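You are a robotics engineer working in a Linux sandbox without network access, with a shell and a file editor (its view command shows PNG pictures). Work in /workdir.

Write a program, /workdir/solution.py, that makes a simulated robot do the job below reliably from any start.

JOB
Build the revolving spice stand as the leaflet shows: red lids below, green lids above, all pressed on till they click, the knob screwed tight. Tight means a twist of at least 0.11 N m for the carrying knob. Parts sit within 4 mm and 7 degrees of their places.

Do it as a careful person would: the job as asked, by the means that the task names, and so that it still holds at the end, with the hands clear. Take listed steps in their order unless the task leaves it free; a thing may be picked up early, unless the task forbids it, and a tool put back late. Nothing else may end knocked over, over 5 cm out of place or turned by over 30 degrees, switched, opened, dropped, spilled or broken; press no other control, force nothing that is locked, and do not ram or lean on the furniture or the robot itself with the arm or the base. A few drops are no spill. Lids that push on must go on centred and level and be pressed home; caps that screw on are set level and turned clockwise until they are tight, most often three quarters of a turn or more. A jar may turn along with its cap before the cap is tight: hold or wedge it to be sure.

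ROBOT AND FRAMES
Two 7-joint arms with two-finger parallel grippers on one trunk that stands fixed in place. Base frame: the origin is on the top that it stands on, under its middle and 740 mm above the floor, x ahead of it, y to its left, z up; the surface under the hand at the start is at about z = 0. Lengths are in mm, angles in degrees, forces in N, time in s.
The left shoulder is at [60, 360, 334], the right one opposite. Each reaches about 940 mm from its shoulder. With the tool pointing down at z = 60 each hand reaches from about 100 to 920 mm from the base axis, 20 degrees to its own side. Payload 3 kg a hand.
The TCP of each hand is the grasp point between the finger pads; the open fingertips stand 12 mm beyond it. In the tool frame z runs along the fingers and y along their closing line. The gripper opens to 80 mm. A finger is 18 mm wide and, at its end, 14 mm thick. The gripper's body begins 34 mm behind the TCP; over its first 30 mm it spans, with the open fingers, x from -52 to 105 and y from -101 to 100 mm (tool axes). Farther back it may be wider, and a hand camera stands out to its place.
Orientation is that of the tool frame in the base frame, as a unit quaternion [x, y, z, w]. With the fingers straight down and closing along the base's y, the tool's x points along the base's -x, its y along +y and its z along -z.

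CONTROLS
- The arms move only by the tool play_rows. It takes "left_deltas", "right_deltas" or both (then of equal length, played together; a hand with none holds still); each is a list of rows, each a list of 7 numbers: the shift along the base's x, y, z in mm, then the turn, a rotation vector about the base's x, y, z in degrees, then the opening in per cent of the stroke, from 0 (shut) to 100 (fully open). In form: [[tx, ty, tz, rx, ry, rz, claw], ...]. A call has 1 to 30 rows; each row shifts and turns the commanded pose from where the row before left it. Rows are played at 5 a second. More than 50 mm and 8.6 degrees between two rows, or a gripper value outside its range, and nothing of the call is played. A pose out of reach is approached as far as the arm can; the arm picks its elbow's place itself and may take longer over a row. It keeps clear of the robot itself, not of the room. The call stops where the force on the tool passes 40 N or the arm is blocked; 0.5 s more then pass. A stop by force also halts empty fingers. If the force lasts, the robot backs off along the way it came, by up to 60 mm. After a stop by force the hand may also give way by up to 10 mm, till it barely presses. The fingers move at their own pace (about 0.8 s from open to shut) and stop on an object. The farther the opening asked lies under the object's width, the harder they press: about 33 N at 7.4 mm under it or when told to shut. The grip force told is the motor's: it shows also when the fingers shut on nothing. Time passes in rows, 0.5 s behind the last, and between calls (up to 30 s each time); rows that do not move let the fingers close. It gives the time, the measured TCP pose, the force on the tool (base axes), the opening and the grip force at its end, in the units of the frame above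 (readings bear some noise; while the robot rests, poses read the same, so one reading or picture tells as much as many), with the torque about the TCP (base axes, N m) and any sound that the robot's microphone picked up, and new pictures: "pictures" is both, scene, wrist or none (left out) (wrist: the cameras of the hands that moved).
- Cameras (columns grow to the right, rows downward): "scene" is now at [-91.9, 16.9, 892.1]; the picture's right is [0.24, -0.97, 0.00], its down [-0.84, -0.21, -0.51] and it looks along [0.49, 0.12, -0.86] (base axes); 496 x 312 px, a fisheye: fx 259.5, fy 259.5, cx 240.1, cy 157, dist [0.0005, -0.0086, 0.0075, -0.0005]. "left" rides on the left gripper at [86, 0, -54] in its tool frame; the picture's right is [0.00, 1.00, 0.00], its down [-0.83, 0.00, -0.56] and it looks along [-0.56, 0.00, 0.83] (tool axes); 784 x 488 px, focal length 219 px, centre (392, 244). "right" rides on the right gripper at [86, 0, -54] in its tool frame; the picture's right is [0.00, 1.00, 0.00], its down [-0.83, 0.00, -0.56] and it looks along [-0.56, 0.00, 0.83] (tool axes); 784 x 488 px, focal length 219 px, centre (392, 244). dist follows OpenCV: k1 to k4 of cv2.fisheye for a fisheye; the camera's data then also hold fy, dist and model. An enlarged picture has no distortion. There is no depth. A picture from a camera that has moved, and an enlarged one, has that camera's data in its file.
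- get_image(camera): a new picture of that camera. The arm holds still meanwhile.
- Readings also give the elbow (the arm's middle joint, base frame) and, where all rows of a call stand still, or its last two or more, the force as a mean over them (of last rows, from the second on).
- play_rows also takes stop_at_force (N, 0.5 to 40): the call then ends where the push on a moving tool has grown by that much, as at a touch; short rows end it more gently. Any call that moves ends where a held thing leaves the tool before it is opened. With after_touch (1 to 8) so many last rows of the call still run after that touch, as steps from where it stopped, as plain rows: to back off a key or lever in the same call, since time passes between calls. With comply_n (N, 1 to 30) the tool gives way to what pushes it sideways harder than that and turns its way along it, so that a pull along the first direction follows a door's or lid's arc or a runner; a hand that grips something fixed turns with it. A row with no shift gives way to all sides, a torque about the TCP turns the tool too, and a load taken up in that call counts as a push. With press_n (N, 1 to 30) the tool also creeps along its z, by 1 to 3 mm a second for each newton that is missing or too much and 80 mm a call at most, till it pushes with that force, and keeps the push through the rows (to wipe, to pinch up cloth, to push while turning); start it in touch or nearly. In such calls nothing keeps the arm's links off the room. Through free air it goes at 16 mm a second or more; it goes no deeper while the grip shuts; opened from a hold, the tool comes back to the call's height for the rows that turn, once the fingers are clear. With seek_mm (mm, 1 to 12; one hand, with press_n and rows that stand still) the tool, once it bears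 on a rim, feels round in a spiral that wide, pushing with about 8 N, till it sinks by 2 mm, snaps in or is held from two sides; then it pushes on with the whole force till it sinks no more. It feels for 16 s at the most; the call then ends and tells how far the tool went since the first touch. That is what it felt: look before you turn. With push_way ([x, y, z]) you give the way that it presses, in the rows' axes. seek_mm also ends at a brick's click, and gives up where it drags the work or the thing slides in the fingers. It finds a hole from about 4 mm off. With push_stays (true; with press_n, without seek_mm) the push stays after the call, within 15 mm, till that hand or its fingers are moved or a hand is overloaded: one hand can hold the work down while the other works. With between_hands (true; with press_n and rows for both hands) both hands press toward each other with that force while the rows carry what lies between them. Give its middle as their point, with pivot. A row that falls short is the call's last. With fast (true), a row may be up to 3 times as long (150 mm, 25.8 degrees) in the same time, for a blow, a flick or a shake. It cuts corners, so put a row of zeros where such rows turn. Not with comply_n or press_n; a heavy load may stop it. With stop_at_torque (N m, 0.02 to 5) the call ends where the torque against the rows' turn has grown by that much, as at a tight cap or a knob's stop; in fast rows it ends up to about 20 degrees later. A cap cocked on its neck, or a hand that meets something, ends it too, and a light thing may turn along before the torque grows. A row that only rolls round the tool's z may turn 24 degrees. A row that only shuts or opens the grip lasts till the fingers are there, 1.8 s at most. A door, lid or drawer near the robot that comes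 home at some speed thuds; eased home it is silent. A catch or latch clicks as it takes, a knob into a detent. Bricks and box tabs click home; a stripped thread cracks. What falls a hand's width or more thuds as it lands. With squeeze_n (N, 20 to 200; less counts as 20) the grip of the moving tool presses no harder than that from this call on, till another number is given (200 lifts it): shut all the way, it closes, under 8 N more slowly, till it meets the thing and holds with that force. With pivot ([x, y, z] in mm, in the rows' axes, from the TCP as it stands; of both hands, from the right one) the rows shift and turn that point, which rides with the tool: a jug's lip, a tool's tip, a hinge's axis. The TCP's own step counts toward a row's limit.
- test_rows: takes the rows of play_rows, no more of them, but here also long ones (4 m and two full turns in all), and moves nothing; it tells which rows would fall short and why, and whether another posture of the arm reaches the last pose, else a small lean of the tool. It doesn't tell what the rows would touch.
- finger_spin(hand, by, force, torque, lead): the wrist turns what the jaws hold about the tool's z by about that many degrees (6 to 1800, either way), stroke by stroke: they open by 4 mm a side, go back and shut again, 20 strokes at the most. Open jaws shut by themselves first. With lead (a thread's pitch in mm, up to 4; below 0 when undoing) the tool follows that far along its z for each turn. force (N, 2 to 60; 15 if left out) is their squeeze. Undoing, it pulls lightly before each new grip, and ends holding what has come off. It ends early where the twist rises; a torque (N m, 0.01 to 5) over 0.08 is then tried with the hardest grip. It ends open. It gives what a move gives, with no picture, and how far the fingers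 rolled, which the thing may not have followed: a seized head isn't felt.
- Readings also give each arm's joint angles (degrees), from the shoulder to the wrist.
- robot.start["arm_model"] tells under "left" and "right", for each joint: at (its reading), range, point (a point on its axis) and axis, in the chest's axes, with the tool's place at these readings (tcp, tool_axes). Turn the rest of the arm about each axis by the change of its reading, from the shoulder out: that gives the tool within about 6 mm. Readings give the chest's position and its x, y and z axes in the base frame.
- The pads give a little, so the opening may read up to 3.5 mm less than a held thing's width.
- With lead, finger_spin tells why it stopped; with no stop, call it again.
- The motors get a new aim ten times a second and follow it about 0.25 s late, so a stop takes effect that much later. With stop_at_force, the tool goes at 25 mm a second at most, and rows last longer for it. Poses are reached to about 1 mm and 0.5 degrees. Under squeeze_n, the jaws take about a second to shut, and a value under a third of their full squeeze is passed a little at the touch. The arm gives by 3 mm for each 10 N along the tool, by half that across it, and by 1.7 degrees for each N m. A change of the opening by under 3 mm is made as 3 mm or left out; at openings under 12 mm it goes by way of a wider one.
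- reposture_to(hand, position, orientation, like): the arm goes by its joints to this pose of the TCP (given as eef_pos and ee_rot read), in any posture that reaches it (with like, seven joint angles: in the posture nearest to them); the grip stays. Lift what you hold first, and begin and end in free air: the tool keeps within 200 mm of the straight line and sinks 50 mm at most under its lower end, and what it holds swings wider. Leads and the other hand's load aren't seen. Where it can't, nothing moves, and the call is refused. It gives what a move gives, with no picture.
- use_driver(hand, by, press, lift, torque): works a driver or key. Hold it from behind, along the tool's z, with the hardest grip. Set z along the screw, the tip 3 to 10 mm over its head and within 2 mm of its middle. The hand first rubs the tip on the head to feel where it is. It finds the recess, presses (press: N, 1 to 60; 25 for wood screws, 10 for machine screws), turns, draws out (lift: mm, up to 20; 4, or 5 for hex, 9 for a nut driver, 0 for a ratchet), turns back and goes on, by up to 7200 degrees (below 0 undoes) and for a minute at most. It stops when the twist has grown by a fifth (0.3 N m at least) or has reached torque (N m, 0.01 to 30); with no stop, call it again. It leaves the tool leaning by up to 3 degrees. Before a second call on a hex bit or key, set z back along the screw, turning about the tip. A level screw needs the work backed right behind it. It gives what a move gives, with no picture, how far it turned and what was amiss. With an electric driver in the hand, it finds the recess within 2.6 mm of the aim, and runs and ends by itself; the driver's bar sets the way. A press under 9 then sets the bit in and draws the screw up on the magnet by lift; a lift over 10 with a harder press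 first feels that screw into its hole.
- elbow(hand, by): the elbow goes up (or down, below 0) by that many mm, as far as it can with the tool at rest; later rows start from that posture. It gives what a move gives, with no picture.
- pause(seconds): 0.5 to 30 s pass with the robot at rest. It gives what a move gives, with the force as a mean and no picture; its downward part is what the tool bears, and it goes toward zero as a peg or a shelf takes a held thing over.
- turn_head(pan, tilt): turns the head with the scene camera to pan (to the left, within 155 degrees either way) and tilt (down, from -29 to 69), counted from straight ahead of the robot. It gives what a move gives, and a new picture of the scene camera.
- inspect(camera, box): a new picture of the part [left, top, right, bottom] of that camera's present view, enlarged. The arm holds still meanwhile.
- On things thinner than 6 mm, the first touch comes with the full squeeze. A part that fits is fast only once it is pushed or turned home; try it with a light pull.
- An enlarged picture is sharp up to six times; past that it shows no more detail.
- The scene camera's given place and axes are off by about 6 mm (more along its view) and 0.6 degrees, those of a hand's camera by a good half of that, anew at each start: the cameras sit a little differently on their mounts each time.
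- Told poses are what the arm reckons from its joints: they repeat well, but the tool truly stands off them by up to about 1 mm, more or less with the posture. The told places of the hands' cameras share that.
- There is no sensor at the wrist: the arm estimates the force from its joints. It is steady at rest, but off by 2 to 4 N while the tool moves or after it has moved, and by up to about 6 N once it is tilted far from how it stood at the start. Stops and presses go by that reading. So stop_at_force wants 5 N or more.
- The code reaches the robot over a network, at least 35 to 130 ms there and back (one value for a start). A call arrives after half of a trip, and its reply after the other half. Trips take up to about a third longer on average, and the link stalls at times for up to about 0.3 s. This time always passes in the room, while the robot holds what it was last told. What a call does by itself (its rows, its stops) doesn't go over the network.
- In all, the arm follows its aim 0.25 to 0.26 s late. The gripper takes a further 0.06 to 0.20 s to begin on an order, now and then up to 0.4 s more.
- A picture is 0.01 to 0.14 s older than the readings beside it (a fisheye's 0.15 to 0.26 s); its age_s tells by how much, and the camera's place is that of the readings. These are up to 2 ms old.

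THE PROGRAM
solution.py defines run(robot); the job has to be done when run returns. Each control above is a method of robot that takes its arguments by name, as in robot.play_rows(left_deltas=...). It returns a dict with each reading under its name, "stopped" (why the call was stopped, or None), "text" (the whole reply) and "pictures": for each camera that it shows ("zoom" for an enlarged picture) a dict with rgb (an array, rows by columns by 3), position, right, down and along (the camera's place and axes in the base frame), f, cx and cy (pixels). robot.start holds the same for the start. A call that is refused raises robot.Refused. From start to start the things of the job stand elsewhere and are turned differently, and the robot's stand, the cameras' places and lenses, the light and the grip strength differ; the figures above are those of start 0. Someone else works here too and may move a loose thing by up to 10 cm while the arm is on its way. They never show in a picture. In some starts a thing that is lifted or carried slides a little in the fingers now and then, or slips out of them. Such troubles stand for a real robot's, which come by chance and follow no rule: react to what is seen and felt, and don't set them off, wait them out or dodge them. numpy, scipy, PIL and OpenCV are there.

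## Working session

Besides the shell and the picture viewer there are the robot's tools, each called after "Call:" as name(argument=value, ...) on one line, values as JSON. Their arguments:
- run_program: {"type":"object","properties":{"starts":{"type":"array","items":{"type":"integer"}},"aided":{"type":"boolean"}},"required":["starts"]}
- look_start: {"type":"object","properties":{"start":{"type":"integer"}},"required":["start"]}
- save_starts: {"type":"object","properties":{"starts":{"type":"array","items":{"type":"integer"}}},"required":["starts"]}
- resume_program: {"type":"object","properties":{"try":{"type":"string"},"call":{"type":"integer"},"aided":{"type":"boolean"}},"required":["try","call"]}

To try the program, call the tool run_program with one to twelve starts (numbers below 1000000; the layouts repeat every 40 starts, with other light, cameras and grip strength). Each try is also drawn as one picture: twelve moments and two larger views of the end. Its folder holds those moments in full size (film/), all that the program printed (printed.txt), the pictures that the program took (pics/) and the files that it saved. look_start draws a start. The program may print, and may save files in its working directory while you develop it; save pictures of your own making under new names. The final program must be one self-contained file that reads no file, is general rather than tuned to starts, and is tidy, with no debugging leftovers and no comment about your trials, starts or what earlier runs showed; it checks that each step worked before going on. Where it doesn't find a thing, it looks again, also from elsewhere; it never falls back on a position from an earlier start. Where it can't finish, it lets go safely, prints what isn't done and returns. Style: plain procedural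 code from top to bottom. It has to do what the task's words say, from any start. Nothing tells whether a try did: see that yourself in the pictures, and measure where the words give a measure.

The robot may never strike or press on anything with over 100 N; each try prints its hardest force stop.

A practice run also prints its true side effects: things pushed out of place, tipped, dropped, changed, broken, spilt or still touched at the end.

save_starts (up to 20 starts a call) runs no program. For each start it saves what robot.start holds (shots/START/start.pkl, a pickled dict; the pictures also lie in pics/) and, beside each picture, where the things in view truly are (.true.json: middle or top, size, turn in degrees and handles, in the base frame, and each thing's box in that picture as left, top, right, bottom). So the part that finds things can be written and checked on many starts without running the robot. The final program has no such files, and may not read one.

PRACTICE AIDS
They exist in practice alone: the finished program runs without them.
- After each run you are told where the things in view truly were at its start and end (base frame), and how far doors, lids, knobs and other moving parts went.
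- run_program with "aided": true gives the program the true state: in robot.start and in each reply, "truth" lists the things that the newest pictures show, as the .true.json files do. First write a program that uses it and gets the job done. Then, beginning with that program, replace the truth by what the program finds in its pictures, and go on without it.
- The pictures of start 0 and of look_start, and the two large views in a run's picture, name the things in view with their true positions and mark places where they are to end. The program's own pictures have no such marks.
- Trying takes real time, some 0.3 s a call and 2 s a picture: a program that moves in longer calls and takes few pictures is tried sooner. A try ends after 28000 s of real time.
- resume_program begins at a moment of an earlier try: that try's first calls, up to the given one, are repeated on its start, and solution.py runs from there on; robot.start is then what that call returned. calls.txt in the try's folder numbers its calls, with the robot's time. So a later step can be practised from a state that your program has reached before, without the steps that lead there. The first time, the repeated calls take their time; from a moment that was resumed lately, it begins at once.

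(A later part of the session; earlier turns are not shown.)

```bash
cd /workdir; cat src/00_head.py src/05_parts.py src/10_geometry.py src/20_robot.py src/30_room.py
```

```text
"""Builds the revolving spice stand in the order of its leaflet.

Units are mm, degrees and N. A part is a dict with its kind, the middle of its
underside p and its rotation R (z along its axis), both in the base frame.
"""
from itertools import product

import cv2
import numpy as np
from scipy import ndimage
from scipy.optimize import least_squares
from scipy.spatial import cKDTree
from scipy.spatial.distance import cdist
from scipy.spatial.transform import Rotation

SIDE = {'left': 1, 'right': -1}
OTHER = {'left': 'right', 'right': 'left'}
UP = np.array([0.0, 0.0, 1.0])
STANDING, LYING, INVERTED = range(3)
STROKE = 80.0
JOINT_RANGE = np.array([[-164, 164], [-99, 99], [-164, 164], [6, 174],
                        [-164, 164], [-33, 179], [-209, 119]], float)
PARKED = np.array([0, -25, 0, 85, 0, 90, -45], float)

state = {}


class Failed(Exception):
    """A step that went wrong, so that the table has to be looked over again."""


class Blocked(Failed):
    """A plan that proved impossible before anything was touched."""


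# ------------------------------------------------------------------- parts

# Profiles (radius, height) from the middle of the underside to the middle of the top.
LID = [(0, 0), (22.67, 0), (22.67, 16.5), (21.2, 18), (0, 18)]
PROFILE = {
    'foot': [(0, 0), (67.7, 0), (67.7, 9.3), (66, 11), (0, 11)],
    'rod': [(0, 162), (3.95, 162), (2.96, 163), (0, 163)],
    'carousel': [(0, 0), (81.85, 0), (81.85, 4.2), (0, 4.2)],
    'jar': [(0, 0), (19.7, 0), (21.9, 2.2), (21.9, 56), (18.4, 58), (18.4, 67), (17.45, 68), (0, 68)],
    'red lid': LID,
    'green lid': LID,
    'spacer': [(0, 0), (11.95, 0), (11.95, 70), (0, 70)],
    'knob': [(0, 0), (11.95, 0), (11.95, 52.5), (15.8, 56.3), (15.8, 74.1), (12.7, 77.2), (0, 77.2)],
}
RADIUS = {kind: max(r for r, _ in profile) for kind, profile in PROFILE.items()}
HEIGHT = {kind: profile[-1][1] for kind, profile in PROFILE.items()} | {'carousel': 30.0}
COUNT = {'carousel': 2, 'red lid': 4, 'green lid': 4, 'knob': 1, 'spacer': 1, 'jar': 8}

CUP_CIRCLE, CUP_OUTSIDE, CUP_INSIDE, CUP_RIM, CUP_FLOOR = 54.0, 26.15, 24.65, 16.0, 4.2
HUB, BORE = 12.95, 4.5
CUPS = CUP_CIRCLE * np.array([[1, 0, 0], [0, 1, 0], [-1, 0, 0], [0, -1, 0]])
ROD_TOP, TIER = 163.0, 100.0

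# Height of each part's underside in the lower tier; the upper one stands TIER higher.
SEAT = {'foot': 0.0, 'carousel': 20.0, 'jar': 24.2, 'red lid': 82.0, 'green lid': 82.0, 'spacer': 50.0, 'knob': 50.0}

# The parts as solid cylinders: radius, lowest and highest z, and the x and y of the axis.
PIECES = {kind: [(RADIUS[kind], 0, HEIGHT[kind], 0, 0)] for kind in PROFILE} | {
    'foot': [(68, 0, 11, 0, 0), (21, 11, 20, 0, 0), (4, 20, ROD_TOP, 0, 0)],
    'carousel': [(82, 0, CUP_FLOOR, 0, 0), (HUB, 0, 30, 0, 0), *((CUP_OUTSIDE, 0, CUP_RIM, x, y) for x, y, _ in CUPS)],
    'jar': [(22, 0, 56, 0, 0), (18.4, 56, 68, 0, 0)],
    'rod': [(4, ROD_TOP - 2, ROD_TOP, 0, 0)],
    'knob': [(12, 0, 54, 0, 0), (16, 54, 77, 0, 0)],
}

# Round edges on the parts' tops: radius, middle, reach and step in degrees from the side
# of the eye, and 1 where the inside is the brighter.
MARKS = {
    'rod': [(3.95, 162 * UP, 180, 6, 1), (2.96, 163 * UP, 180, 6, 1)],
    'spacer': [(11.95, 70 * UP, 85, 3, 1), (BORE, 70 * UP, 180, 12, -1)],
    'jar': [(17.45, 68 * UP, 180, 4, 1), (15.9, 68 * UP, 180, 3, -1),
            (18.4, 58 * UP, 80, 3, -1), (21.9, 56 * UP, 80, 3, 1)],
    'carousel': [(BORE, 30 * UP, 180, 12, -1), (HUB, 30 * UP, 180, 6, 1)] + [
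        (radius, cup + CUP_RIM * UP, 180, 6, sign)
        for cup in CUPS for radius, sign in ((CUP_OUTSIDE, 1), (CUP_INSIDE, -1))],
}

# Weights on the logarithms of red, green and blue that make a part brighter than its ground.
TINT = {'foot': (-1, -0.2, 0.7), 'knob': (-1, -0.2, 0.7), 'rod': (0.33, 0.33, 0.33),
        'carousel': (0.2, 0.3, 0.5), 'spacer': (-0.3, 0.3, 0.8), 'jar': (-1.2, 0.15, 1.65),
        'red lid': (1, -0.7, -0.3), 'green lid': (-1, 1, 0)}


# ---------------------------------------------------------------- geometry

def unit(v):
    return v / np.maximum(np.linalg.norm(v, axis=-1, keepdims=True), 1e-9)


def about(axis, angle):
    """Rotation by an angle about x (0), y (1) or z (2)."""
    c, s = np.cos(np.radians(angle)), np.sin(np.radians(angle))
    i, j = (axis + 1) % 3, (axis + 2) % 3
    R = np.eye(3)
    R[i, i], R[i, j], R[j, i], R[j, j] = c, -s, s, c
    return R


def turn_of(R):
    return Rotation.from_matrix(R).as_rotvec(degrees=True)


def turned(vector):
    return Rotation.from_rotvec(vector, degrees=True).as_matrix()


def level(angle):
    """Level unit vector(s) at these angles from the x axis."""
    a = np.radians(angle)
    return np.stack([np.cos(a), np.sin(a), 0 * a], -1)


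def bearing(v):
    return np.degrees(np.arctan2(v[..., 1], v[..., 0]))


def lean(axis):
    """Angle of a unit vector from straight up."""
    return np.degrees(np.arccos(np.clip(axis[2], -1, 1)))


def apart(a, b):
    return float(np.linalg.norm((a - b)[:2]))


def pointing(yaw, tilt=0.0):
    """Tool rotation, fingers down. The camera looks toward yaw; a tilt raises it."""
    return about(2, yaw) @ about(1, 180 + tilt)


def attitude(part):
    return round(lean(part['R'][:, 2]) / 90)


def middle_of(part):
    return part['p'] + part['R'][:, 2] * HEIGHT[part['kind']] / 2


def resting(kind, spot, how=STANDING, yaw=0.0):
    """A part on the table with its middle over a spot. Lying, it has its top toward yaw and its x downward."""
    R = about(2, yaw) @ about(1, 85.9 if (kind, how) == ('knob', LYING) else 90 * how)
    height = HEIGHT[kind] / 2 if how != LYING else 14.5 if kind == 'knob' else RADIUS[kind]
    return {'kind': kind, 'p': spot + height * UP - R[:, 2] * HEIGHT[kind] / 2, 'R': R}


# -------------------------------------------------------------- kinematics

def shoulder(hand):
    return np.array([60.0, 360.0 * SIDE[hand], 334.0])


def forward(hand, q):
    """Tool position and rotation, elbow and wrist at these joint readings."""
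    s = -SIDE[hand]
    R = about(2, s * q[0]) @ about(1, q[1]) @ about(2, s * q[2])
    elbow = shoulder(hand) + R @ [82.5, 0, 316]
    R = R @ about(1, q[3])
    wrist = elbow + R @ [-82.5, 0, 384]
    R = R @ about(2, s * q[4]) @ about(1, q[5])
    return wrist + R @ [-88, 0, 207], R @ about(2, s * q[6]), elbow, wrist


def posture(hand, p, R):
    """Joints that reach a pose with the elbow upright and room to spare, or None."""
    s = -SIDE[hand]
    q7 = np.arange(-195.0, 106.0)
    x6 = level(-s * q7) @ R.T
    y6 = np.cross(R[:, 2], x6)
    span = p - 207 * R[:, 2] + 88 * x6 - shoulder(hand)
    length = np.linalg.norm(span, axis=1)
    upper, fore = np.hypot(316, 82.5), np.hypot(384, 82.5)
    at_elbow = np.clip((upper ** 2 + fore ** 2 - length ** 2) / (2 * upper * fore), -1, 1)
    at_shoulder = np.clip((upper ** 2 + length ** 2 - fore ** 2) / (2 * upper * length), -1, 1)
    q1 = bearing(span)
    q2 = np.arccos(span[:, 2] / length) - np.arccos(at_shoulder) - np.arctan2(82.5, 316)
    q4 = np.pi - np.arccos(at_elbow) + np.arctan2(82.5, 316) + np.arctan2(82.5, 384)
    forearm = level(q1) * np.sin(q2 + q4)[:, None] + UP * np.cos(q2 + q4)[:, None]
    y4 = level(q1 + 90)
    q5 = np.arctan2((np.cross(y4, y6) * forearm).sum(1), (y4 * y6).sum(1))
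    q6 = np.arctan2(-(forearm * x6).sum(1), forearm @ R[:, 2])
    q = np.stack([s * q1, *np.degrees([q2, 0 * q2, q4, s * q5, q6]), q7], 1)
    good = ((q > JOINT_RANGE[:, 0] + 3) & (q < JOINT_RANGE[:, 1] - 3)).all(1)
    good &= (length < upper + fore - 15) & (abs(q[:, 0]) < 125) & (abs(q[:, 4]) < 110)
    miss = abs((forearm * y6).sum(1))
    good &= miss < 0.012
    return q[np.where(good, miss + abs(q5) / 30, 1).argmin()] if good.any() else None


# ------------------------------------------------------------- robot calls

def call(control, **arguments):
    reply = getattr(state['robot'], control)(**arguments)
    state['now'].update(reply)
    state['snaps'] += 'snap' in reply['text']
    return reply


def pose(hand):
    now = state['now']
    return (np.array(now[hand + '_eef_pos'], float),
            Rotation.from_quat(now[hand + '_ee_rot']).as_matrix())


def joints(hand):
    return np.array(state['now'][hand + '_joint angles'], float)


def opening(hand):
    return state['now'][hand + '_opening']


def carried(hand):
    """The part that a hand holds, in the base frame, or None."""
    load = state['load'][hand]
    p, R = pose(hand)
    return load and {**load, 'p': p + R @ load['p'], 'R': R @ load['R']}


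def height_of(hand):
    return carried(hand)['p'][2]


def take_up(hand, part):
    """Notes where a part sits in the hand."""
    p, R = pose(hand)
    state['load'][hand] = {'kind': part['kind'], 'p': (part['p'] - p) @ R, 'R': R.T @ part['R']}


def between(a, b, step=45.0, turn=8.0):
    """Poses on the straight way from pose a to pose b."""
    shift, spin = b[0] - a[0], turn_of(b[1] @ a[1].T)
    n = int(np.ceil(max(np.linalg.norm(shift) / step, np.linalg.norm(spin) / turn, 1)))
    return [(a[0] + shift * i / n, turned(spin * i / n) @ a[1]) for i in range(1, n + 1)]


def rows_for(hand, poses):
    """Rows through the poses, in the tenths that the robot plays, and the pose where they end."""
    p, R = state['aim'][hand]
    rows = []
    for next_p, next_R in poses:
        shift, turn = np.round(next_p - p, 1), np.round(turn_of(next_R @ R.T), 1)
        rows.append([*shift.tolist(), *turn.tolist(), 100 * state['gap'][hand] / STROKE])
        p, R = p + shift, turned(turn) @ R
    return rows, (p, R)


def in_reach(hand, poses):
    stride = int(np.ceil(len(poses) / 30))
    rows = rows_for(hand, poses[::-1][::stride][::-1])[0]
    return 'fall short' not in call('test_rows', **{hand + '_deltas': rows})['text']


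def play(hand, poses, may_stop=False, **options):
    """Moves through the poses and gives the last reply."""
    for i in range(0, len(poses), 30):
        rows, end = rows_for(hand, poses[i:i + 30])
        reply = call('play_rows', **{hand + '_deltas': rows}, **options)
        strayed = np.linalg.norm(pose(hand)[0] - end[0]) > 6 and 'stop_at_force' not in options
        state['aim'][hand] = pose(hand) if reply['stopped'] or strayed else end
        if state['load'][hand] and opening(hand) < state['grip'][hand]['width'] - 8:
            state['load'][hand] = None
            raise Failed(f'the {hand} hand lost its load')
        if not may_stop and (reply['stopped'] or strayed):
            raise Failed(f"the {hand} hand stopped short: {reply['stopped'] or 'it strayed from its way'}")
        if reply['stopped']:
            break
    return reply


def glide(hand, p, R=None, step=45.0, **options):
    aim = state['aim'][hand]
    return play(hand, between(aim, (p, aim[1] if R is None else R), step), **options)


def rise(hand, by, step=45.0, **options):
    return glide(hand, state['aim'][hand][0] + by * UP, step=step, **options)


def jaws(hand, gap, **options):
    state['gap'][hand] = float(np.clip(gap, 0, STROKE))
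    return play(hand, [state['aim'][hand]], **options)


def reposture(hand, p, R, q):
    """Goes by the joints to a pose close by, which also sets the elbow upright."""
    try:
        reply = call('reposture_to', hand=hand, position=p.tolist(), like=q.tolist(),
                     orientation=Rotation.from_matrix(R).as_quat().tolist())
    except state['robot'].Refused:
        return
    state['aim'][hand] = pose(hand) if reply['stopped'] else (p, R)
    if reply['stopped']:
        raise Failed(f"the {hand} hand stopped short: {reply['stopped']}")


# ---------------------------------------------------------- keeping clear

# The hand as rounded boxes in the tool frame: middle, half sizes, corner radius about z.
HAND = np.array([[0, 0, -49, 20, 103, 15, 8], [0, 0, -82, 27, 104, 18, 15],
                 [-41, 0, -64, 11, 18, 22, 0], [95, 0, -66, 21, 17, 21, 0],
                 [54, 0, -84, 26, 9, 12, 0], [0, 0, -180, 44, 44, 80, 44],
                 [0, -62, -140, 30, 30, 24, 22], [0, 75, -118, 12, 32, 14, 8]], float)
CORNERS = np.array([[x, y, z] for x in (-1, 1) for y in (-1, 1) for z in (-1, 1)], float)
HAND_CORNERS = (HAND[:, None, :3] + HAND[:, None, 3:6] * CORNERS).reshape(-1, 3)


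def column(radius, low, high, x=0.0, y=0.0):
    """Points on the side and the ends of an upright cylinder."""
    def ring(r, z):
        return level(np.linspace(0, 360, int(0.8 * r) + 4, endpoint=False)) * r + [x, y, z]
    side = [ring(radius, z) for z in np.linspace(low, high, int((high - low) / 11) + 2)]
    ends = [ring(r, z) for r in np.arange(0, radius - 4, 10) for z in (low, high)]
    return np.concatenate(side + ends)


# Points on the robot's trunk and on the bases of its arms.
ARM_BASE = np.concatenate([column(72, 0, 140, 60), column(95, 0, 25, 30), column(60, 140, 400, 60),
                           column(58, 230, 400, 60, 72), column(58, 230, 400, 60, -72)])
OWN = np.concatenate([column(48, 0, 500, -5), ARM_BASE + [0, 360, 0], ARM_BASE - [0, 360, 0]])


def points_of(part):
    return part['p'] + np.concatenate([column(*piece) for piece in PIECES[part['kind']]]) @ part['R'].T


def standing(*without):
    return [part for part in state['loose'] + state['built'] if not any(part is other for other in without)]


def top_of_stand():
    """The highest carousel on the stand, or its foot."""
    return [part for part in state['built'] if part['kind'] in ('foot', 'carousel')][-1]


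def obstacles(*without):
    """Points on everything that stands on the table, the robot's own feet included."""
    parts = [points_of(part) for part in standing(*without)]
    return np.concatenate([OWN, state['furniture'], state['unknown'], *parts])


def box_gap(points, boxes):
    """Least distance from the points to rounded boxes, below zero inside one."""
    least, points = 30.0, np.ascontiguousarray(points.T)
    for box in boxes:
        d = abs(points - box[:3, None]) - box[3:6, None]
        x, y, z = d[:, (d < 30).all(0)]
        x, y = x + box[6], y + box[6]
        side = np.hypot(np.maximum(x, 0), np.maximum(y, 0)) + np.minimum(np.maximum(x, y), 0) - box[6]
        gaps = np.hypot(np.maximum(side, 0), np.maximum(z, 0)) + np.minimum(np.maximum(side, z), 0)
        least = gaps.min(initial=least)
    return least


def wall_gaps(points):
    back, right, left = state['walls']
    x, y = points[..., 0], points[..., 1]
    return np.minimum(back - x, np.minimum(y - right, left - y))


def hand_gap(p, R, gap, cloud, load=None):
    """Clearance of the hand, opened by gap, and of its load."""
    cloud = cloud[(abs(cloud[:, 0] - p[0]) < 300) & (abs(cloud[:, 1] - p[1]) < 300) & (cloud[:, 2] > p[2] - 130)]
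    fingers = [[0, s * (gap / 2 + y), z, 10, wide, 11.5, 3]
               for s in (1, -1) for y, z, wide in ((7.5, 0.5, 7.5), (15, -22.5, 13.5))]
    corners = p + HAND_CORNERS @ R.T
    least = min(box_gap((cloud - p) @ R, np.vstack([HAND, fingers])), wall_gaps(corners).min(), corners[:, 2].min())
    if load is not None:
        r, half = RADIUS[load['kind']], HEIGHT[load['kind']] / 2
        inside = ((cloud - p) @ R - load['p']) @ load['R']
        least = min(least, box_gap(inside, np.array([[0, 0, half, r, r, half, r]])))
    return least


def arm_gap(hand, q, cloud):
    """Clearance of the wrist, the forearm and the elbow, which may swing out on the way."""
    p, R, elbow, wrist = forward(hand, q)
    axle = 65 * np.cross(R[:, 2], unit(p - 207 * R[:, 2] - wrist))
    balls = np.array([wrist + axle, wrist - axle] + [wrist + f * (elbow - wrist) for f in (0, 0.25, 0.5, 1)])
    radii = np.array([58, 58, 70, 72, 72, 100])
    cloud = cloud[cloud[:, 2] > (balls[:, 2] - radii).min() - 30]
    cloud = cloud[np.hypot(*(cloud - shoulder(hand)).T[:2]) > 132]
    return (np.min([cdist(balls, cloud).min(1, initial=200), wall_gaps(balls), balls[:, 2]], 0) - radii).min()


def sweep(hand, q0, q1):
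    """Joint sets on the way from q0 to q1, a row apart."""
    for n in range(max(1, int(abs(q1 - q0).max() / 12)), 200):
        way = [q0 + (q1 - q0) * i / n for i in range(n + 1)]
        poses = [forward(hand, q) for q in way]
        if all(np.linalg.norm(a[0] - b[0]) < 44 and np.trace(a[1] @ b[1].T) > 1 + 2 * np.cos(np.radians(7.2))
               for a, b in zip(poses, poses[1:])):
            break
    return way[1:]


def raised(hand, p, R, height, pull):
    """A posture over p at that height, pulled toward the open table and drawn in or out as the arm needs."""
    p = p + pull * unit(([420, 220 * SIDE[hand], 0] - p) * [1, 1, 0])
    outward = unit((p - shoulder(hand)) * [1, 1, 0])
    for shift in (0, 30, -30, 60, -60, 100, -100):
        q = posture(hand, np.array([p[0], p[1], max(p[2], height)]) + shift * outward, R)
        if q is not None:
            return q
    return None


def routes(hand, p, R, q, margin):
    """Ways to a pose that stay clear of everything, each as low as it can be; only their ends may be narrow."""
    cloud, load = obstacles(), state['load'][hand]
    here, q0 = state['aim'][hand], joints(hand)
    gap = max(opening(hand), state['gap'][hand])

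    def room(q):
        return min(hand_gap(*forward(hand, q)[:2], gap, cloud, load), arm_gap(hand, q, cloud))

    first, last = room(q0), room(q)
    for narrow, *pulls in product((0, 4, 9), (0, 150), (0, 150)) if last >= margin else ():
        for height in (0, 150, 210, 270, 330, 400, 480):
            stops = [raised(hand, *end, height, pull) for end, pull in zip((here, (p, R)), pulls)
                     if end[0][2] < height - 10 or pull]
            stops = [q0] + [s for s in stops if s is not None] + [q]
            way = [step for a, b in zip(stops, stops[1:]) for step in sweep(hand, a, b)]
            rows = np.arange(len(way) - 1)
            needed = np.minimum(*[min(end - 2, 3 if narrow else 20) + 2 * np.maximum(away - narrow, 0)
                                  for end, away in ((first, rows), (last, rows[::-1]))])
            if all(room(way[i]) >= min(20, needed[i]) for i in sorted(rows, key=lambda i: i % 3)):
                poses = [forward(hand, step)[:2] for step in way[:-1]]
                yield [c for a, b in zip([here] + poses, poses + [(p, R)]) for c in between(a, b, 49, 8.3)]
                break


def travel(hand, p, R, then=(), q=None, margin=2.0):
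    """Goes round all obstacles to a pose that is clear by margin, if the poses in then can follow.

    Tells whether it did.
    """
    q = posture(hand, p, R) if q is None else q
    for way in () if q is None else routes(hand, p, R, q, margin):
        if in_reach(hand, way + list(then)):
            play(hand, way)
            if abs(joints(hand) - q).max() > 8:
                reposture(hand, p, R, q)
            return True
    return False


def park(hand):
    """Folds an arm up, out of the other one's way."""
    if abs(joints(hand) - PARKED)[[1, 3, 5]].max() < 8:
        return
    p, R = forward(hand, PARKED)[:2]
    if not travel(hand, p, R, q=PARKED):
        rise(hand, max(0, 330 - pose(hand)[0][2]), may_stop=True)
        reposture(hand, p, R, PARKED)
```

```bash
cd /workdir; cat src/40_vision.py src/50_survey.py
```

```text
# ------------------------------------------------------------------ seeing

MOUNT = np.array([86.0, 0.0, -54.0])
MOUNT_AXES = np.array([[0, -0.827, -0.562], [1, 0, 0], [0, -0.562, 0.827]])
ON_TABLE = (30, 30, 0.3, 0.02, 0.02, 30)
IN_HAND = (4, 0.7, 5, 1, 4, 3)
ON_STAND = (30, 30, 1, 0.5, 0.5, 30)
UNBOUND = (30, 30, 10, 2, 2, 30)
ANYHOW = (3, 3, 2, 5, 5, 5)


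def corrected(hand, picture):
    """A picture with its camera's place put right and its colours as logarithms."""
    axes = np.stack([picture[k] for k in ('right', 'down', 'along')], 1)
    fix = state['camera fix'][hand]
    return {'eye': picture['position'] + axes @ fix[:3], 'axes': axes @ turned(fix[3:]),
            'f': picture['f'], 'middle': np.array([picture['cx'], picture['cy']]) - 0.5,
            'log': np.log(picture['rgb'].astype(np.float32) + 8)}


def project(picture, points):
    d = (points - picture['eye']) @ picture['axes']
    return picture['middle'] + picture['f'] * d[..., :2] / np.maximum(d[..., 2:], 1)


def sample(image, pixels):
    """Image values at the pixels; not a number outside it."""
    pixels = pixels.astype(np.float32)
    return cv2.remap(image, pixels[..., 0], pixels[..., 1], cv2.INTER_LINEAR, borderValue=(np.nan,) * 4)


def look(hand, points, margin):
    """An enlarged picture of these points and what lies within margin of them."""
    p, R = pose(hand)
    fix = state['camera fix'][hand]
    axes = R @ MOUNT_AXES
    wide = {'eye': p + R @ MOUNT + axes @ fix[:3], 'axes': axes, 'f': state['focal'][hand],
            'middle': np.array([392.0, 244.0])}
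    pixels = project(wide, (points[::3, None] + margin * 0.7 * CORNERS).reshape(-1, 3))
    low = np.clip(pixels.min(0), 0, [740, 450])
    high = np.clip(pixels.max(0), low + [40, 30], [784, 488])
    box = [int(v) for v in (*low, *high)]
    return corrected(hand, call('inspect', camera=hand, box=box)['pictures']['zoom'])


def rides_on(other, part):
    return part['kind'] == 'carousel' and other.get('cup') is not None and other['tier'] == part.get('tier')


def screens(hand, part):
    """What may hide a part from a hand's camera, as (p, R, cylinders)."""
    p, R = pose(hand)
    fingers = [(r, low, high, 0, s * (opening(hand) / 2 + y))
               for s in (1, -1) for r, low, high, y in ((12, -12, 13, 7), (16, -36, -12, 15))]
    others = [other for other in standing() + [carried(hand)]
              if other is not None and apart(other['p'], part['p']) < 200 and not rides_on(other, part)
              and not (other['kind'] == part['kind'] and np.linalg.norm(other['p'] - part['p']) < 20)
              and not (part['kind'] == 'rod' and other['kind'] == 'foot')]
    return [(p, R, fingers)] + [(other['p'], other['R'], PIECES[other['kind']]) for other in others]


def own_screens(part):
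    """The cylinders that move with a part and may hide some of it, a carousel's jars and lids included."""
    own = [(r - 1, low + 2.5, high - 2.5, x, y) for r, low, high, x, y in PIECES[part['kind']] if high > low + 5]
    for other in state['built']:
        if rides_on(other, part):
            x, y, z = (other['p'] - part['p']) @ part['R']
            own += [(r, z + low, z + high, x, y) for r, low, high, _, _ in PIECES[other['kind']]]
    return own


def hidden(eye, points, screens):
    """Which of the points lie behind a screen."""
    behind = np.zeros(len(points), bool)
    for p, R, cylinders in screens:
        ray = (points - eye) @ R
        last = 1 - 3 / np.linalg.norm(ray, axis=1)
        for radius, low, high, x, y in cylinders:
            start = (eye - p) @ R - [x, y, 0]
            enter, leave = np.sort(np.clip(([[low], [high]] - start[2]) / (ray[:, 2] + 1e-9), 0, last), 0)
            nearest = np.clip(-(ray[:, :2] @ start[:2]) / (np.square(ray[:, :2]).sum(1) + 1e-9), enter, leave)
            behind |= (leave > enter) & (np.linalg.norm(start[:2] + nearest[:, None] * ray[:, :2], axis=1) < radius)
    return behind


def circle(radius, middle, angles, sign=1):
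    """Edge points with their tangents; the brighter side lies inside for sign 1."""
    return np.hstack([radius * level(angles) + middle, sign * level(angles + 90)])


def silhouette(kind, eye):
    """Points and tangents of a part's outline for an eye in its own frame."""
    profile = np.array(PROFILE[kind], float)
    run = unit(np.diff(profile, axis=0))
    toward = bearing(eye)
    facing = profile[:-1, 0] * run[:, 1] + run[:, 0] * (eye[2] - profile[:-1, 1])
    seen = np.degrees(np.arccos(np.clip(facing / np.maximum(run[:, 1] * np.hypot(*eye[:2]), 1e-6), -1, 1)))
    spacing = np.clip(RADIUS[kind] / 20, 0.3, 2)
    found = []
    for j, (r, z) in enumerate(profile[:-1]):
        if run[j, 1] > 0.99 and 0 < seen[j] < 180:
            z_along = np.arange(z + 1, profile[j + 1, 1] - 0.5, spacing * 1.5)[:, None]
            for s in (1, -1):
                found.append(np.hstack([r * level(toward + s * seen[j]) + UP * z_along, s * UP + 0 * z_along]))
        if j and run[j - 1, 0] * run[j, 1] > run[j - 1, 1] * run[j, 0]:
            angles = np.arange(-180, 180, np.degrees(spacing / r))
            below, above = abs(angles) < seen[j - 1], abs(angles) < seen[j]
            found.append(circle(r, z * UP, toward + angles[above & ~below]))
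            found.append(circle(r, z * UP, toward + angles[below & ~above], -1))
    return found


def edges(kind, eye):
    """A part's outline and, for an eye above it or close to it, the edges on its top."""
    found = [] if kind == 'rod' else silhouette(kind, eye)
    if kind != 'jar' or eye[2] - HEIGHT[kind] > 0.5 * np.hypot(*eye[:2]) or np.linalg.norm(eye - 50 * UP) < 125:
        for radius, middle, reach, step, sign in MARKS.get(kind, ()):
            found.append(circle(radius, middle, bearing(eye) + np.arange(-reach, reach, float(step)), sign))
    return np.concatenate(found)


def outline(picture, kind, p, R):
    """A part's edge points, their pixels, and the image directions toward the darker side.

    The black knob shows no edge where more of it lies behind.
    """
    eye = picture['eye']
    found = edges(kind, (eye - p) @ R)
    points = p + found[:, :3] @ R.T
    beyond = 2 * points - eye if kind == 'knob' else points
    in_view = ~hidden(eye, points, picture['screens']) & ~hidden(eye, beyond, [(p, R, picture['own'])])
    found, points = (found[in_view], points[in_view]) if in_view.sum() > 20 else (found, points)
    pixels = project(picture, points)
    along = unit(project(picture, points + 0.1 * found[:, 3:] @ R.T) - pixels)
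    return points, pixels, np.stack([-along[:, 1], along[:, 0]], 1)


def slopes(picture, kind, blur):
    """How steeply the part's tint changes across and down the picture, as the height of a step."""
    tint = cv2.GaussianBlur(picture['log'] @ np.float32(TINT[kind]), (0, 0), blur)
    return np.dstack(np.gradient(tint)[::-1]) * np.float32(2.5 * blur)


def step_at(slope, kind, pixels, normals):
    fall = -np.nan_to_num((sample(slope, pixels) * normals).sum(-1))
    return abs(fall) if kind == 'rod' else fall


def swung(part, angles, axis=UP, pivot=None):
    """The part, turned by each of the angles about an axis."""
    pivot = part['p'] if pivot is None else pivot
    return [{'p': pivot + T @ (part['p'] - pivot), 'R': T @ part['R']} for T in (turned(a * axis) for a in angles)]


def lifted(part, heights):
    return [{'p': part['p'] + height * UP, 'R': part['R']} for height in heights]


def fit(picture, part, freedom, search, guesses=None, frame=np.eye(3)):
    """Fits a part's edges to a picture. Gives the part as seen, with the share of edges that match.

    It is first sought within search of each guess at its pose, then fitted finely;
    freedom tells how readily it is shifted and turned along the axes of frame.
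    """
    kind = part['kind']
    scale = picture['f'] / np.linalg.norm(part['p'] + part['R'][:, 2] * HEIGHT[kind] * 0.8 - picture['eye'])
    pitch = np.clip(search / 10, 0.2, max(1.0, search / 30))
    slope = slopes(picture, kind, max(1.0, 0.6 * pitch * scale))
    line = np.arange(-search, search + 0.01, pitch)
    across = np.argsort(freedom[:3], kind='stable')[1:]
    shifts = np.stack(np.meshgrid(line, line), -1).reshape(-1, 2) @ frame[:, across].T
    best = -np.inf
    for guess in guesses or [part]:
        points, _, normals = outline(picture, kind, guess['p'], guess['R'])
        some = slice(None, None, len(points) // 150 + 1)
        steps = step_at(slope, kind, project(picture, points[some] + shifts[:, None]), normals[some])
        score = np.tanh(steps / 0.12).mean(1)
        if score.max() > best:
            best, p, R = score.max(), guess['p'] + shifts[score.argmax()], guess['R']

    slope = slopes(picture, kind, max(1.0, 0.2 * scale))
    p0, R0 = p, R
    for reach in (0.4, 0.3, 0.3) if kind == 'rod' else (2.0, 1.5, 1.0, 0.7, 0.7):
        points, pixels, normals = outline(picture, kind, p, R)
        offsets = np.linspace(-1, 1, 25) * max(reach * scale, 2.0)
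        steps = step_at(slope, kind, pixels[:, None] + normals[:, None] * offsets[:, None], normals[:, None])
        peak = (steps * np.exp(-np.linspace(-1, 1, 25) ** 2))[:, 1:-1].argmax(1) + 1
        before, top, after = (steps[np.arange(len(peak)), peak + i] for i in (-1, 0, 1))
        between_samples = np.clip(0.5 * (after - before) / np.maximum(2 * top - before - after, 1e-6), -1, 1)
        miss = (offsets[peak] + between_samples * (offsets[1] - offsets[0])) / scale
        strength = np.clip(top / 0.06 - 0.3, 0, 1) * (top >= np.maximum(before, after) * 0.98)
        pull = np.stack([((project(picture, points + 0.1 * e) - pixels) * normals).sum(1) for e in np.eye(3)], 1)
        pull /= 0.1 * scale
        J = np.hstack([pull @ frame, np.radians(np.cross(points - p, pull) @ frame)])
        done = np.concatenate([(p - p0) @ frame, turn_of(R @ R0.T) @ frame])
        prior, move = np.diag(1 / np.square(freedom)), np.zeros(6)
        for _ in range(4):
            weight = strength / (1 + ((miss - J @ move) / (0.25 * reach)) ** 2) * 2000 / len(miss)
            move = np.linalg.solve(J.T @ (J * weight[:, None]) + prior, J.T @ (weight * miss) - prior @ done)
        p, R = p + frame @ move[:3], turned(frame @ move[3:]) @ R
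    inside = ~np.isnan(sample(slope, pixels[None])[0, :, 0])
    matched = strength * (abs(miss - J @ move) < max(0.55 * reach, 0.8 / scale))
    return {**part, 'p': p, 'R': R, 'match': matched.sum() / max(inside.sum(), 0.6 * len(miss))}


def right_way(picture, part):
    """The part as it is, or a lid end for end if the end in view shows it to be so."""
    eye = (picture['eye'] - middle_of(part)) @ part['R']
    if not part['kind'].endswith('lid') or abs(eye[2]) < 0.4 * np.linalg.norm(eye):
        return part
    end = middle_of(part) + np.sign(eye[2]) * part['R'][:, 2] * HEIGHT[part['kind']] / 2
    far_side = level(bearing(eye) + np.arange(120, 241, 10.0)) @ part['R'].T
    light = sample(picture['log'].max(2), project(picture, end + np.arange(14, 20.6, 0.5)[:, None, None] * far_side))
    hollow = np.median(np.nan_to_num(light[3:] - light[:-3]).max(0)) > 0.2
    if hollow == (eye[2] < 0):
        return part
    return {**part, 'p': 2 * middle_of(part) - part['p'], 'R': part['R'] @ about(0, 180)}


def picture_of(hand, part, margin):
    pieces = [piece for piece in PIECES[part['kind']] if piece[0] > 4 or part['kind'] == 'rod']
    outside = np.concatenate([column(*piece) for piece in pieces])
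    picture = look(hand, part['p'] + outside @ part['R'].T, margin)
    return {**picture, 'screens': screens(hand, part), 'own': own_screens(part)}


def inspect_part(hand, part, freedom, search, guesses=None, frame=np.eye(3)):
    return fit(picture_of(hand, part, search + 3), part, freedom, search, guesses, frame)


def calibrate(hand):
    """Finds how the camera really sits on the hand, from several views of one carousel."""
    carousels = [part for part in state['loose'] if part['kind'] == 'carousel']
    if not carousels:
        raise Failed('no carousel is to be seen')
    carousel = min(carousels, key=lambda part: abs(apart(part['p'], shoulder(hand)) - 480) + part['p'][0] / 2)
    park(OTHER[hand])
    marks = np.vstack([CUPS + CUP_RIM * UP, 30 * UP])
    heading = bearing(carousel['p'] - shoulder(hand))
    views = []
    for yaw, side in ((70, 60), (0, -70), (-70, 60), (-140, -60), (-35, 0), (35, 0)):
        R = pointing(heading + SIDE[hand] * yaw)
        for height in (170, 230, 300):
            p = carousel['p'] + R @ [20, side, -height] - [30, 0, 0]
            if len(views) < 4 and travel(hand, p, R, margin=15):
                picture = picture_of(hand, carousel, 17)
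                guesses = [guess for one in swung(carousel, (-3, 0, 3)) for guess in lifted(one, range(-12, 13, 3))]
                seen = fit(picture, carousel, UNBOUND, 14, guesses)
                if seen['match'] > 0.4:
                    eye, axes = picture['eye'], picture['axes']
                    views.append((eye, axes, (seen['p'] + marks @ seen['R'].T - eye) @ axes))
                break

    def misses(x):
        true = [x[6], x[7], 0] + marks @ about(2, x[8]).T
        apart_from_true = [eye + (x[:3] + local @ turned(x[3:6]).T) @ axes.T - true for eye, axes, local in views]
        return np.concatenate([np.ravel(apart_from_true), x[:3] * 0.15, x[3:6] * 1.5])

    if len(views) < 3:
        raise Failed(f'the {hand} camera did not see a carousel well enough')
    result = least_squares(misses, [0, 0, 0, 0, 0, 0, *carousel['p'][:2], bearing(carousel['R'][:, 0])])
    if abs(result.fun[:-6]).max() > 2:
        raise Failed(f'the views of the {hand} camera do not agree')
    state['camera fix'][hand] = state['camera fix'][hand] + result.x[:6]
    state['calibrated'].append(hand)




# ------------------------------------------------------ surveying the table

CELL = 3.0
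GRID = np.stack(np.meshgrid(np.arange(0, 900, CELL), np.arange(-921, 921, CELL), [0.0], indexing='ij'), -1)[:, :, 0]
VIEWPOINTS = ((330, 440, 30), (590, 440, 12), (600, 260, 12), (600, 70, 12), (310, 90, 30))


def shades(picture):
    """Redness, lightness and blueness against the table's; not a number where the hand is in view."""
    log = cv2.GaussianBlur(picture['log'], (0, 0), 0.7)
    image = np.dstack([log[..., 0] - log[..., 1], log.mean(2), log[..., 2] - log[..., 0]])
    v, u = np.indices(log.shape[:2])
    side = abs(u - 392)
    image[(v > 395) | ((v > 285) & (side > 55 + 0.3 * (v - 285)) & (side < 135 + 1.1 * (v - 285)))] = np.nan

    def terms(u, v):
        u, v = u / 392 - 1, v / 244 - 1
        return np.stack([1 + 0 * u, u, v, u * u, u * v, v * v], -1).astype(np.float32)

    cells = GRID[40:235:3, 105:510:3]
    pixels = project(picture, cells)
    values = sample(image, pixels)
    valid = ~np.isnan(values[..., 0])
    A, values = terms(*pixels[valid].T), values[valid]
    miss = values - np.median(values[cells[valid, 0] < 580], 0)
    for tolerance in (2.0, 1.5, 1.0):
        table = (abs(miss) < tolerance * np.array([0.025, 0.25, 0.035])).all(1)
        field = np.linalg.solve(A[table].T @ A[table] + np.diag([0, 1, 1, 3, 3, 3]), A[table].T @ values[table])
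        miss = values - A @ field
    return image - terms(u, v) @ field.astype(np.float32)


def top_views(pictures, *heights):
    """What the five steepest pictures show over every cell at each height."""
    views, slants = [], []
    for picture in pictures:
        view = np.array([sample(picture['shades'], project(picture, GRID + z * UP)) for z in heights])
        slant = np.linalg.norm((GRID - picture['eye'])[..., :2], axis=2) / picture['eye'][2]
        slant[np.isnan(view[..., 0]).any(0)] = 9
        view[:, slant > 1.3] = np.nan
        views.append(view)
        slants.append(slant)
    return np.take_along_axis(np.stack(views, 1), np.argsort(slants, axis=0)[None, :5, ..., None], 1)


def agreed(evidence):
    """The lower median of the views, where there are any."""
    count = (~np.isnan(evidence)).sum(0, keepdims=True)
    return np.nan_to_num(np.take_along_axis(np.sort(evidence, 0), np.maximum(count - 1, 0) // 2, 0)[0])


def ramp(value, zero, one):
    return np.clip((value - zero) / (one - zero), 0, 1)


def disc_mean(image, outer, inner=-1.0):
    n = int(outer / CELL) + 1
    r = CELL * np.hypot(*np.mgrid[-n:n + 1, -n:n + 1])
    kernel = ((r <= outer) & (r > inner)).astype(np.float32)
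    return cv2.filter2D(image.astype(np.float32), -1, kernel / kernel.sum())


def spot_score(sign, radius):
    """How much a sign fills a disc and not the ring round it."""
    return disc_mean(sign, radius) - disc_mean(sign, radius + 16, radius + 8)


def near(p, radius):
    return np.hypot(GRID[..., 0] - p[0], GRID[..., 1] - p[1]) < radius


def read_table(pictures):
    """Maps of the table: where it is covered, where by brown card, and how much each cell looks like each part."""
    for picture in pictures:
        picture['shades'] = shades(picture)
    views = top_views(pictures, 7, 35, 60, 70)
    red, light, blue = np.moveaxis(views[0], -1, 0)
    odd = np.maximum(ramp(abs(red), 0.05, 0.13), ramp(blue, 0.04, 0.12))
    bare = ndimage.binary_opening(ndimage.median_filter(np.nan_to_num(odd, nan=1).min(0), 3) < 0.5, iterations=2)
    labels = ndimage.label(bare)[0]
    bare = labels == np.bincount(labels[bare]).argmax()
    upright = views[:3, ..., 2].min(0)
    scores = {
        'foot': spot_score(agreed(ramp(blue, 0.1, 0.22) * ramp(-light, -0.3, 0)), 63),
        'carousel': spot_score(agreed(ramp(blue, 0.03, 0.1) * ramp(light, -0.3, 0)), 77),
        'red lid': spot_score(agreed(ramp(red, 0.25, 0.5)), 20),
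        'green lid': spot_score(agreed(ramp(-red, 0.15, 0.35)), 20),
        'knob': np.maximum(*(spot_score(agreed(ramp(view[..., 2], 0.1, 0.22) * ramp(-view[..., 1], 0.05, 0.3)), 13)
                             for view in views[::3])),
        'spacer': (spot_score(agreed(ramp(views[3, ..., 1], 0.2, 0.7)), 11)
                   * ramp(disc_mean(agreed(upright), 9), 0, 0.03)),
        'jar': spot_score(agreed(ramp(upright, 0.02, 0.14)), 19),
    }
    bulky = disc_mean(disc_mean(bare, 33) < 0.01, 39) > 0.001
    for kind, score in scores.items():
        score -= np.maximum(disc_mean(~bare, RADIUS[kind] + 26, RADIUS[kind] + 16) - 0.4, 0)
        score[bulky & (RADIUS[kind] < 30)] = 0
    scores['stand'] = spot_score(~bare & near(state['axis'], 190), 80) + 0.15 * near(state['axis'], 12)
    scores['anything'] = disc_mean(~bare & ~bulky, 25)
    return {'bare': bare, 'card': agreed(red) > 0.1, 'scores': scores}


def furniture_of(maps, free):
    """Points on the carton and the leaning leaflet, which stand behind the parts."""
    blocked = ndimage.binary_opening(~maps['bare'] & free & (GRID[..., 0] > 520), np.ones((15, 15)))
    heights = np.zeros(blocked.shape)
    labels, count = ndimage.label(blocked)
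    for i in range(1, count + 1):
        piece = labels == i
        front = np.percentile(GRID[piece, 0], 0.5)
        slope = np.clip(15 + 1.9 * (GRID[piece, 0] - front), 0, 275)
        heights[piece] = 125 if maps['card'][piece].mean() > 0.4 else slope
    heights = ndimage.maximum_filter(heights, 3)[::3, ::3]
    solid = heights[..., None] > np.arange(0, 300, 12)
    i, j, k = np.nonzero(solid & ~ndimage.binary_erosion(solid, border_value=1))
    return GRID[3 * i, 3 * j] + 12 * (k[:, None] + 0.5) * UP


def table_area(bare):
    """The cells where a part may stand, and the back, right and left bounds of the room."""
    sides = GRID[0, bare[50:170].mean(0) > 0.5, 1]
    back = GRID[bare.sum(1) > 25, 0, 0].max()
    free = (GRID[..., 0] < back) & (GRID[..., 1] > sides.min() + 15) & (GRID[..., 1] < sides.max() - 25)
    free &= ~(near((45, 360), 100) | near((45, -360), 100) | near((0, 0), 65))
    return free, (back, sides.min(), sides.max() + 40)


def survey():
    """Pictures of the whole table from above, by both hands, from other places each time."""
    shots = []
    offset = 25 * level(120.0 * state['surveys']) * (state['surveys'] > 0)
    state['surveys'] += 1
    for hand in SIDE:
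        park(OTHER[hand])
        state['gap'][hand] = STROKE
        for x, y, tilt in VIEWPOINTS:
            if travel(hand, np.array([x, y * SIDE[hand], 370.0]) + offset, pointing(0, tilt), margin=15):
                shots.append((hand, call('get_image', camera=hand)['pictures'][hand]))
    return shots


def overlook(spot):
    """Brings a camera high over a spot, that of the hand already at work if it can. Gives the hand, or None."""
    R = pointing(0, 20)
    for hand in sorted(SIDE, key=lambda hand: pose(hand)[0][2]):
        inward, outward = unit([450, 150 * SIDE[hand], 0] - spot), unit((spot - shoulder(hand)) * [1, 1, 0])
        for shift in [far * inward for far in (0, 70, 140, 210)] + [140 * outward, 210 * outward, 300 * inward]:
            p = spot + shift + 330 * UP
            if posture(hand, p, R) is not None:
                park(OTHER[hand])
                if travel(hand, p, R, margin=25):
                    return hand
    return None


def recognise(hand, kind, spot):
    """The part near a spot as a close look shows it, whichever way up it is, with its match."""
    part = resting(kind, spot)
    picture = picture_of(hand, part, 15 if kind == 'carousel' else 60)
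    if kind == 'carousel':
        freedom = ON_TABLE if hand in state['calibrated'] else UNBOUND
        part = fit(picture, part, freedom, 14, swung(part, range(-45, 45, 3)))
        propped = [guess for way in range(0, 360, 30)
                   for guess in swung(part, (3, 6, 10), level(way + 90), part['p'] + RADIUS[kind] * level(way))]
        return part if part['match'] > 0.55 else fit(picture, part, ANYHOW, 10, propped)
    fits = [fit(picture, part, ON_TABLE, 18)]
    if fits[0]['match'] < 0.75:
        part = resting(kind, spot, LYING)
        part = fit(picture, part, ON_TABLE, 30, swung(part, range(0, 360, 10), pivot=spot))
        fits += [fit(picture, part, ON_TABLE, 8, swung(part, range(end - 8, end + 9, 2), pivot=middle_of(part)))
                 for end in (0, 180)]
        fits += [fit(picture, resting(kind, spot, INVERTED), ON_TABLE, 18)] if kind == 'jar' else []
    return right_way(picture, max(fits, key=lambda seen: seen['match']))


def number_of(kind, trust=0.0):
    """How many parts of a kind have been seen with more than that trust."""
    return sum(part['kind'] == kind and part.get('trust', 1) > trust for part in standing())


def peak(score, free):
    cell = np.unravel_index(np.where(free, score, 0).argmax(), score.shape)
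    return GRID[cell].copy(), score[cell] * free[cell]


def collect(kind, score, free):
    """Looks closely at the free peaks of a score for the missing parts of a kind, and takes their cells out of free."""
    for _ in range(COUNT[kind] - number_of(kind, 0.75) + 3):
        spot, height = peak(score, free)
        if number_of(kind, 0.75) == COUNT[kind] or height < 0.22:
            return
        score = score * ~near(spot, RADIUS[kind] + 12)
        hand = overlook(spot)
        part = hand and recognise(hand, kind, spot)
        off = apart(middle_of(part), state['axis']) if part else 0
        if off < 76 or part['match'] < (0.6 if off < 115 and len(state['built']) > 1 else 0.36):
            continue
        if all(apart(middle_of(part), middle_of(other)) > 22 for other in state['loose']):
            state['loose'].append({**part, 'trust': part['match'] + height / 2})
            for end in (part['p'], middle_of(part), 2 * middle_of(part) - part['p']):
                free &= ~near(end, RADIUS[kind] + 8)


def take_stock(shots, kinds):
    """Notes where the stand, the loose parts of these kinds and the furniture are."""
    maps = read_table([corrected(*shot) for shot in shots])
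    scores = maps['scores']
    free, state['walls'] = table_area(maps['bare'])
    spot, height = peak(scores['foot'], free)
    if len(state['built']) > 1 or (state['pending'] and height < 0.4):
        spot, height = peak(scores['stand'], free)
    if height < 0.4:
        raise Failed('the stand is not to be seen')
    if len(state['built']) < 2 or apart(spot, state['axis']) > 15:
        state['axis'] = spot
    state['built'] = [renewed(part) for part in state['built']] or [place_of('foot', 0)]
    free &= ~near(state['axis'], 84)

    for part in state['loose']:
        scores[part['kind']] += 0.25 * (near(middle_of(part), 8) & ~maps['bare'])
    state['loose'] = []
    for kind in kinds:
        collect(kind, scores[kind], free)
    for kind in list(kinds)[1:]:
        collect(kind, scores['anything'], free)
    for part in sorted(state['loose'], key=lambda part: part['trust']):
        if number_of(part['kind']) > COUNT[part['kind']]:
            state['loose'] = [other for other in state['loose'] if other is not part]
        else:
            free &= ~near(middle_of(part), RADIUS[part['kind']] + 25)
    unknown = GRID[::3, ::3][((scores['anything'] > 0.45) & free)[::3, ::3]]
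    state['unknown'] = np.concatenate([unknown + z * UP for z in range(0, 71, 14)])
    state['furniture'] = furniture_of(maps, free)
```

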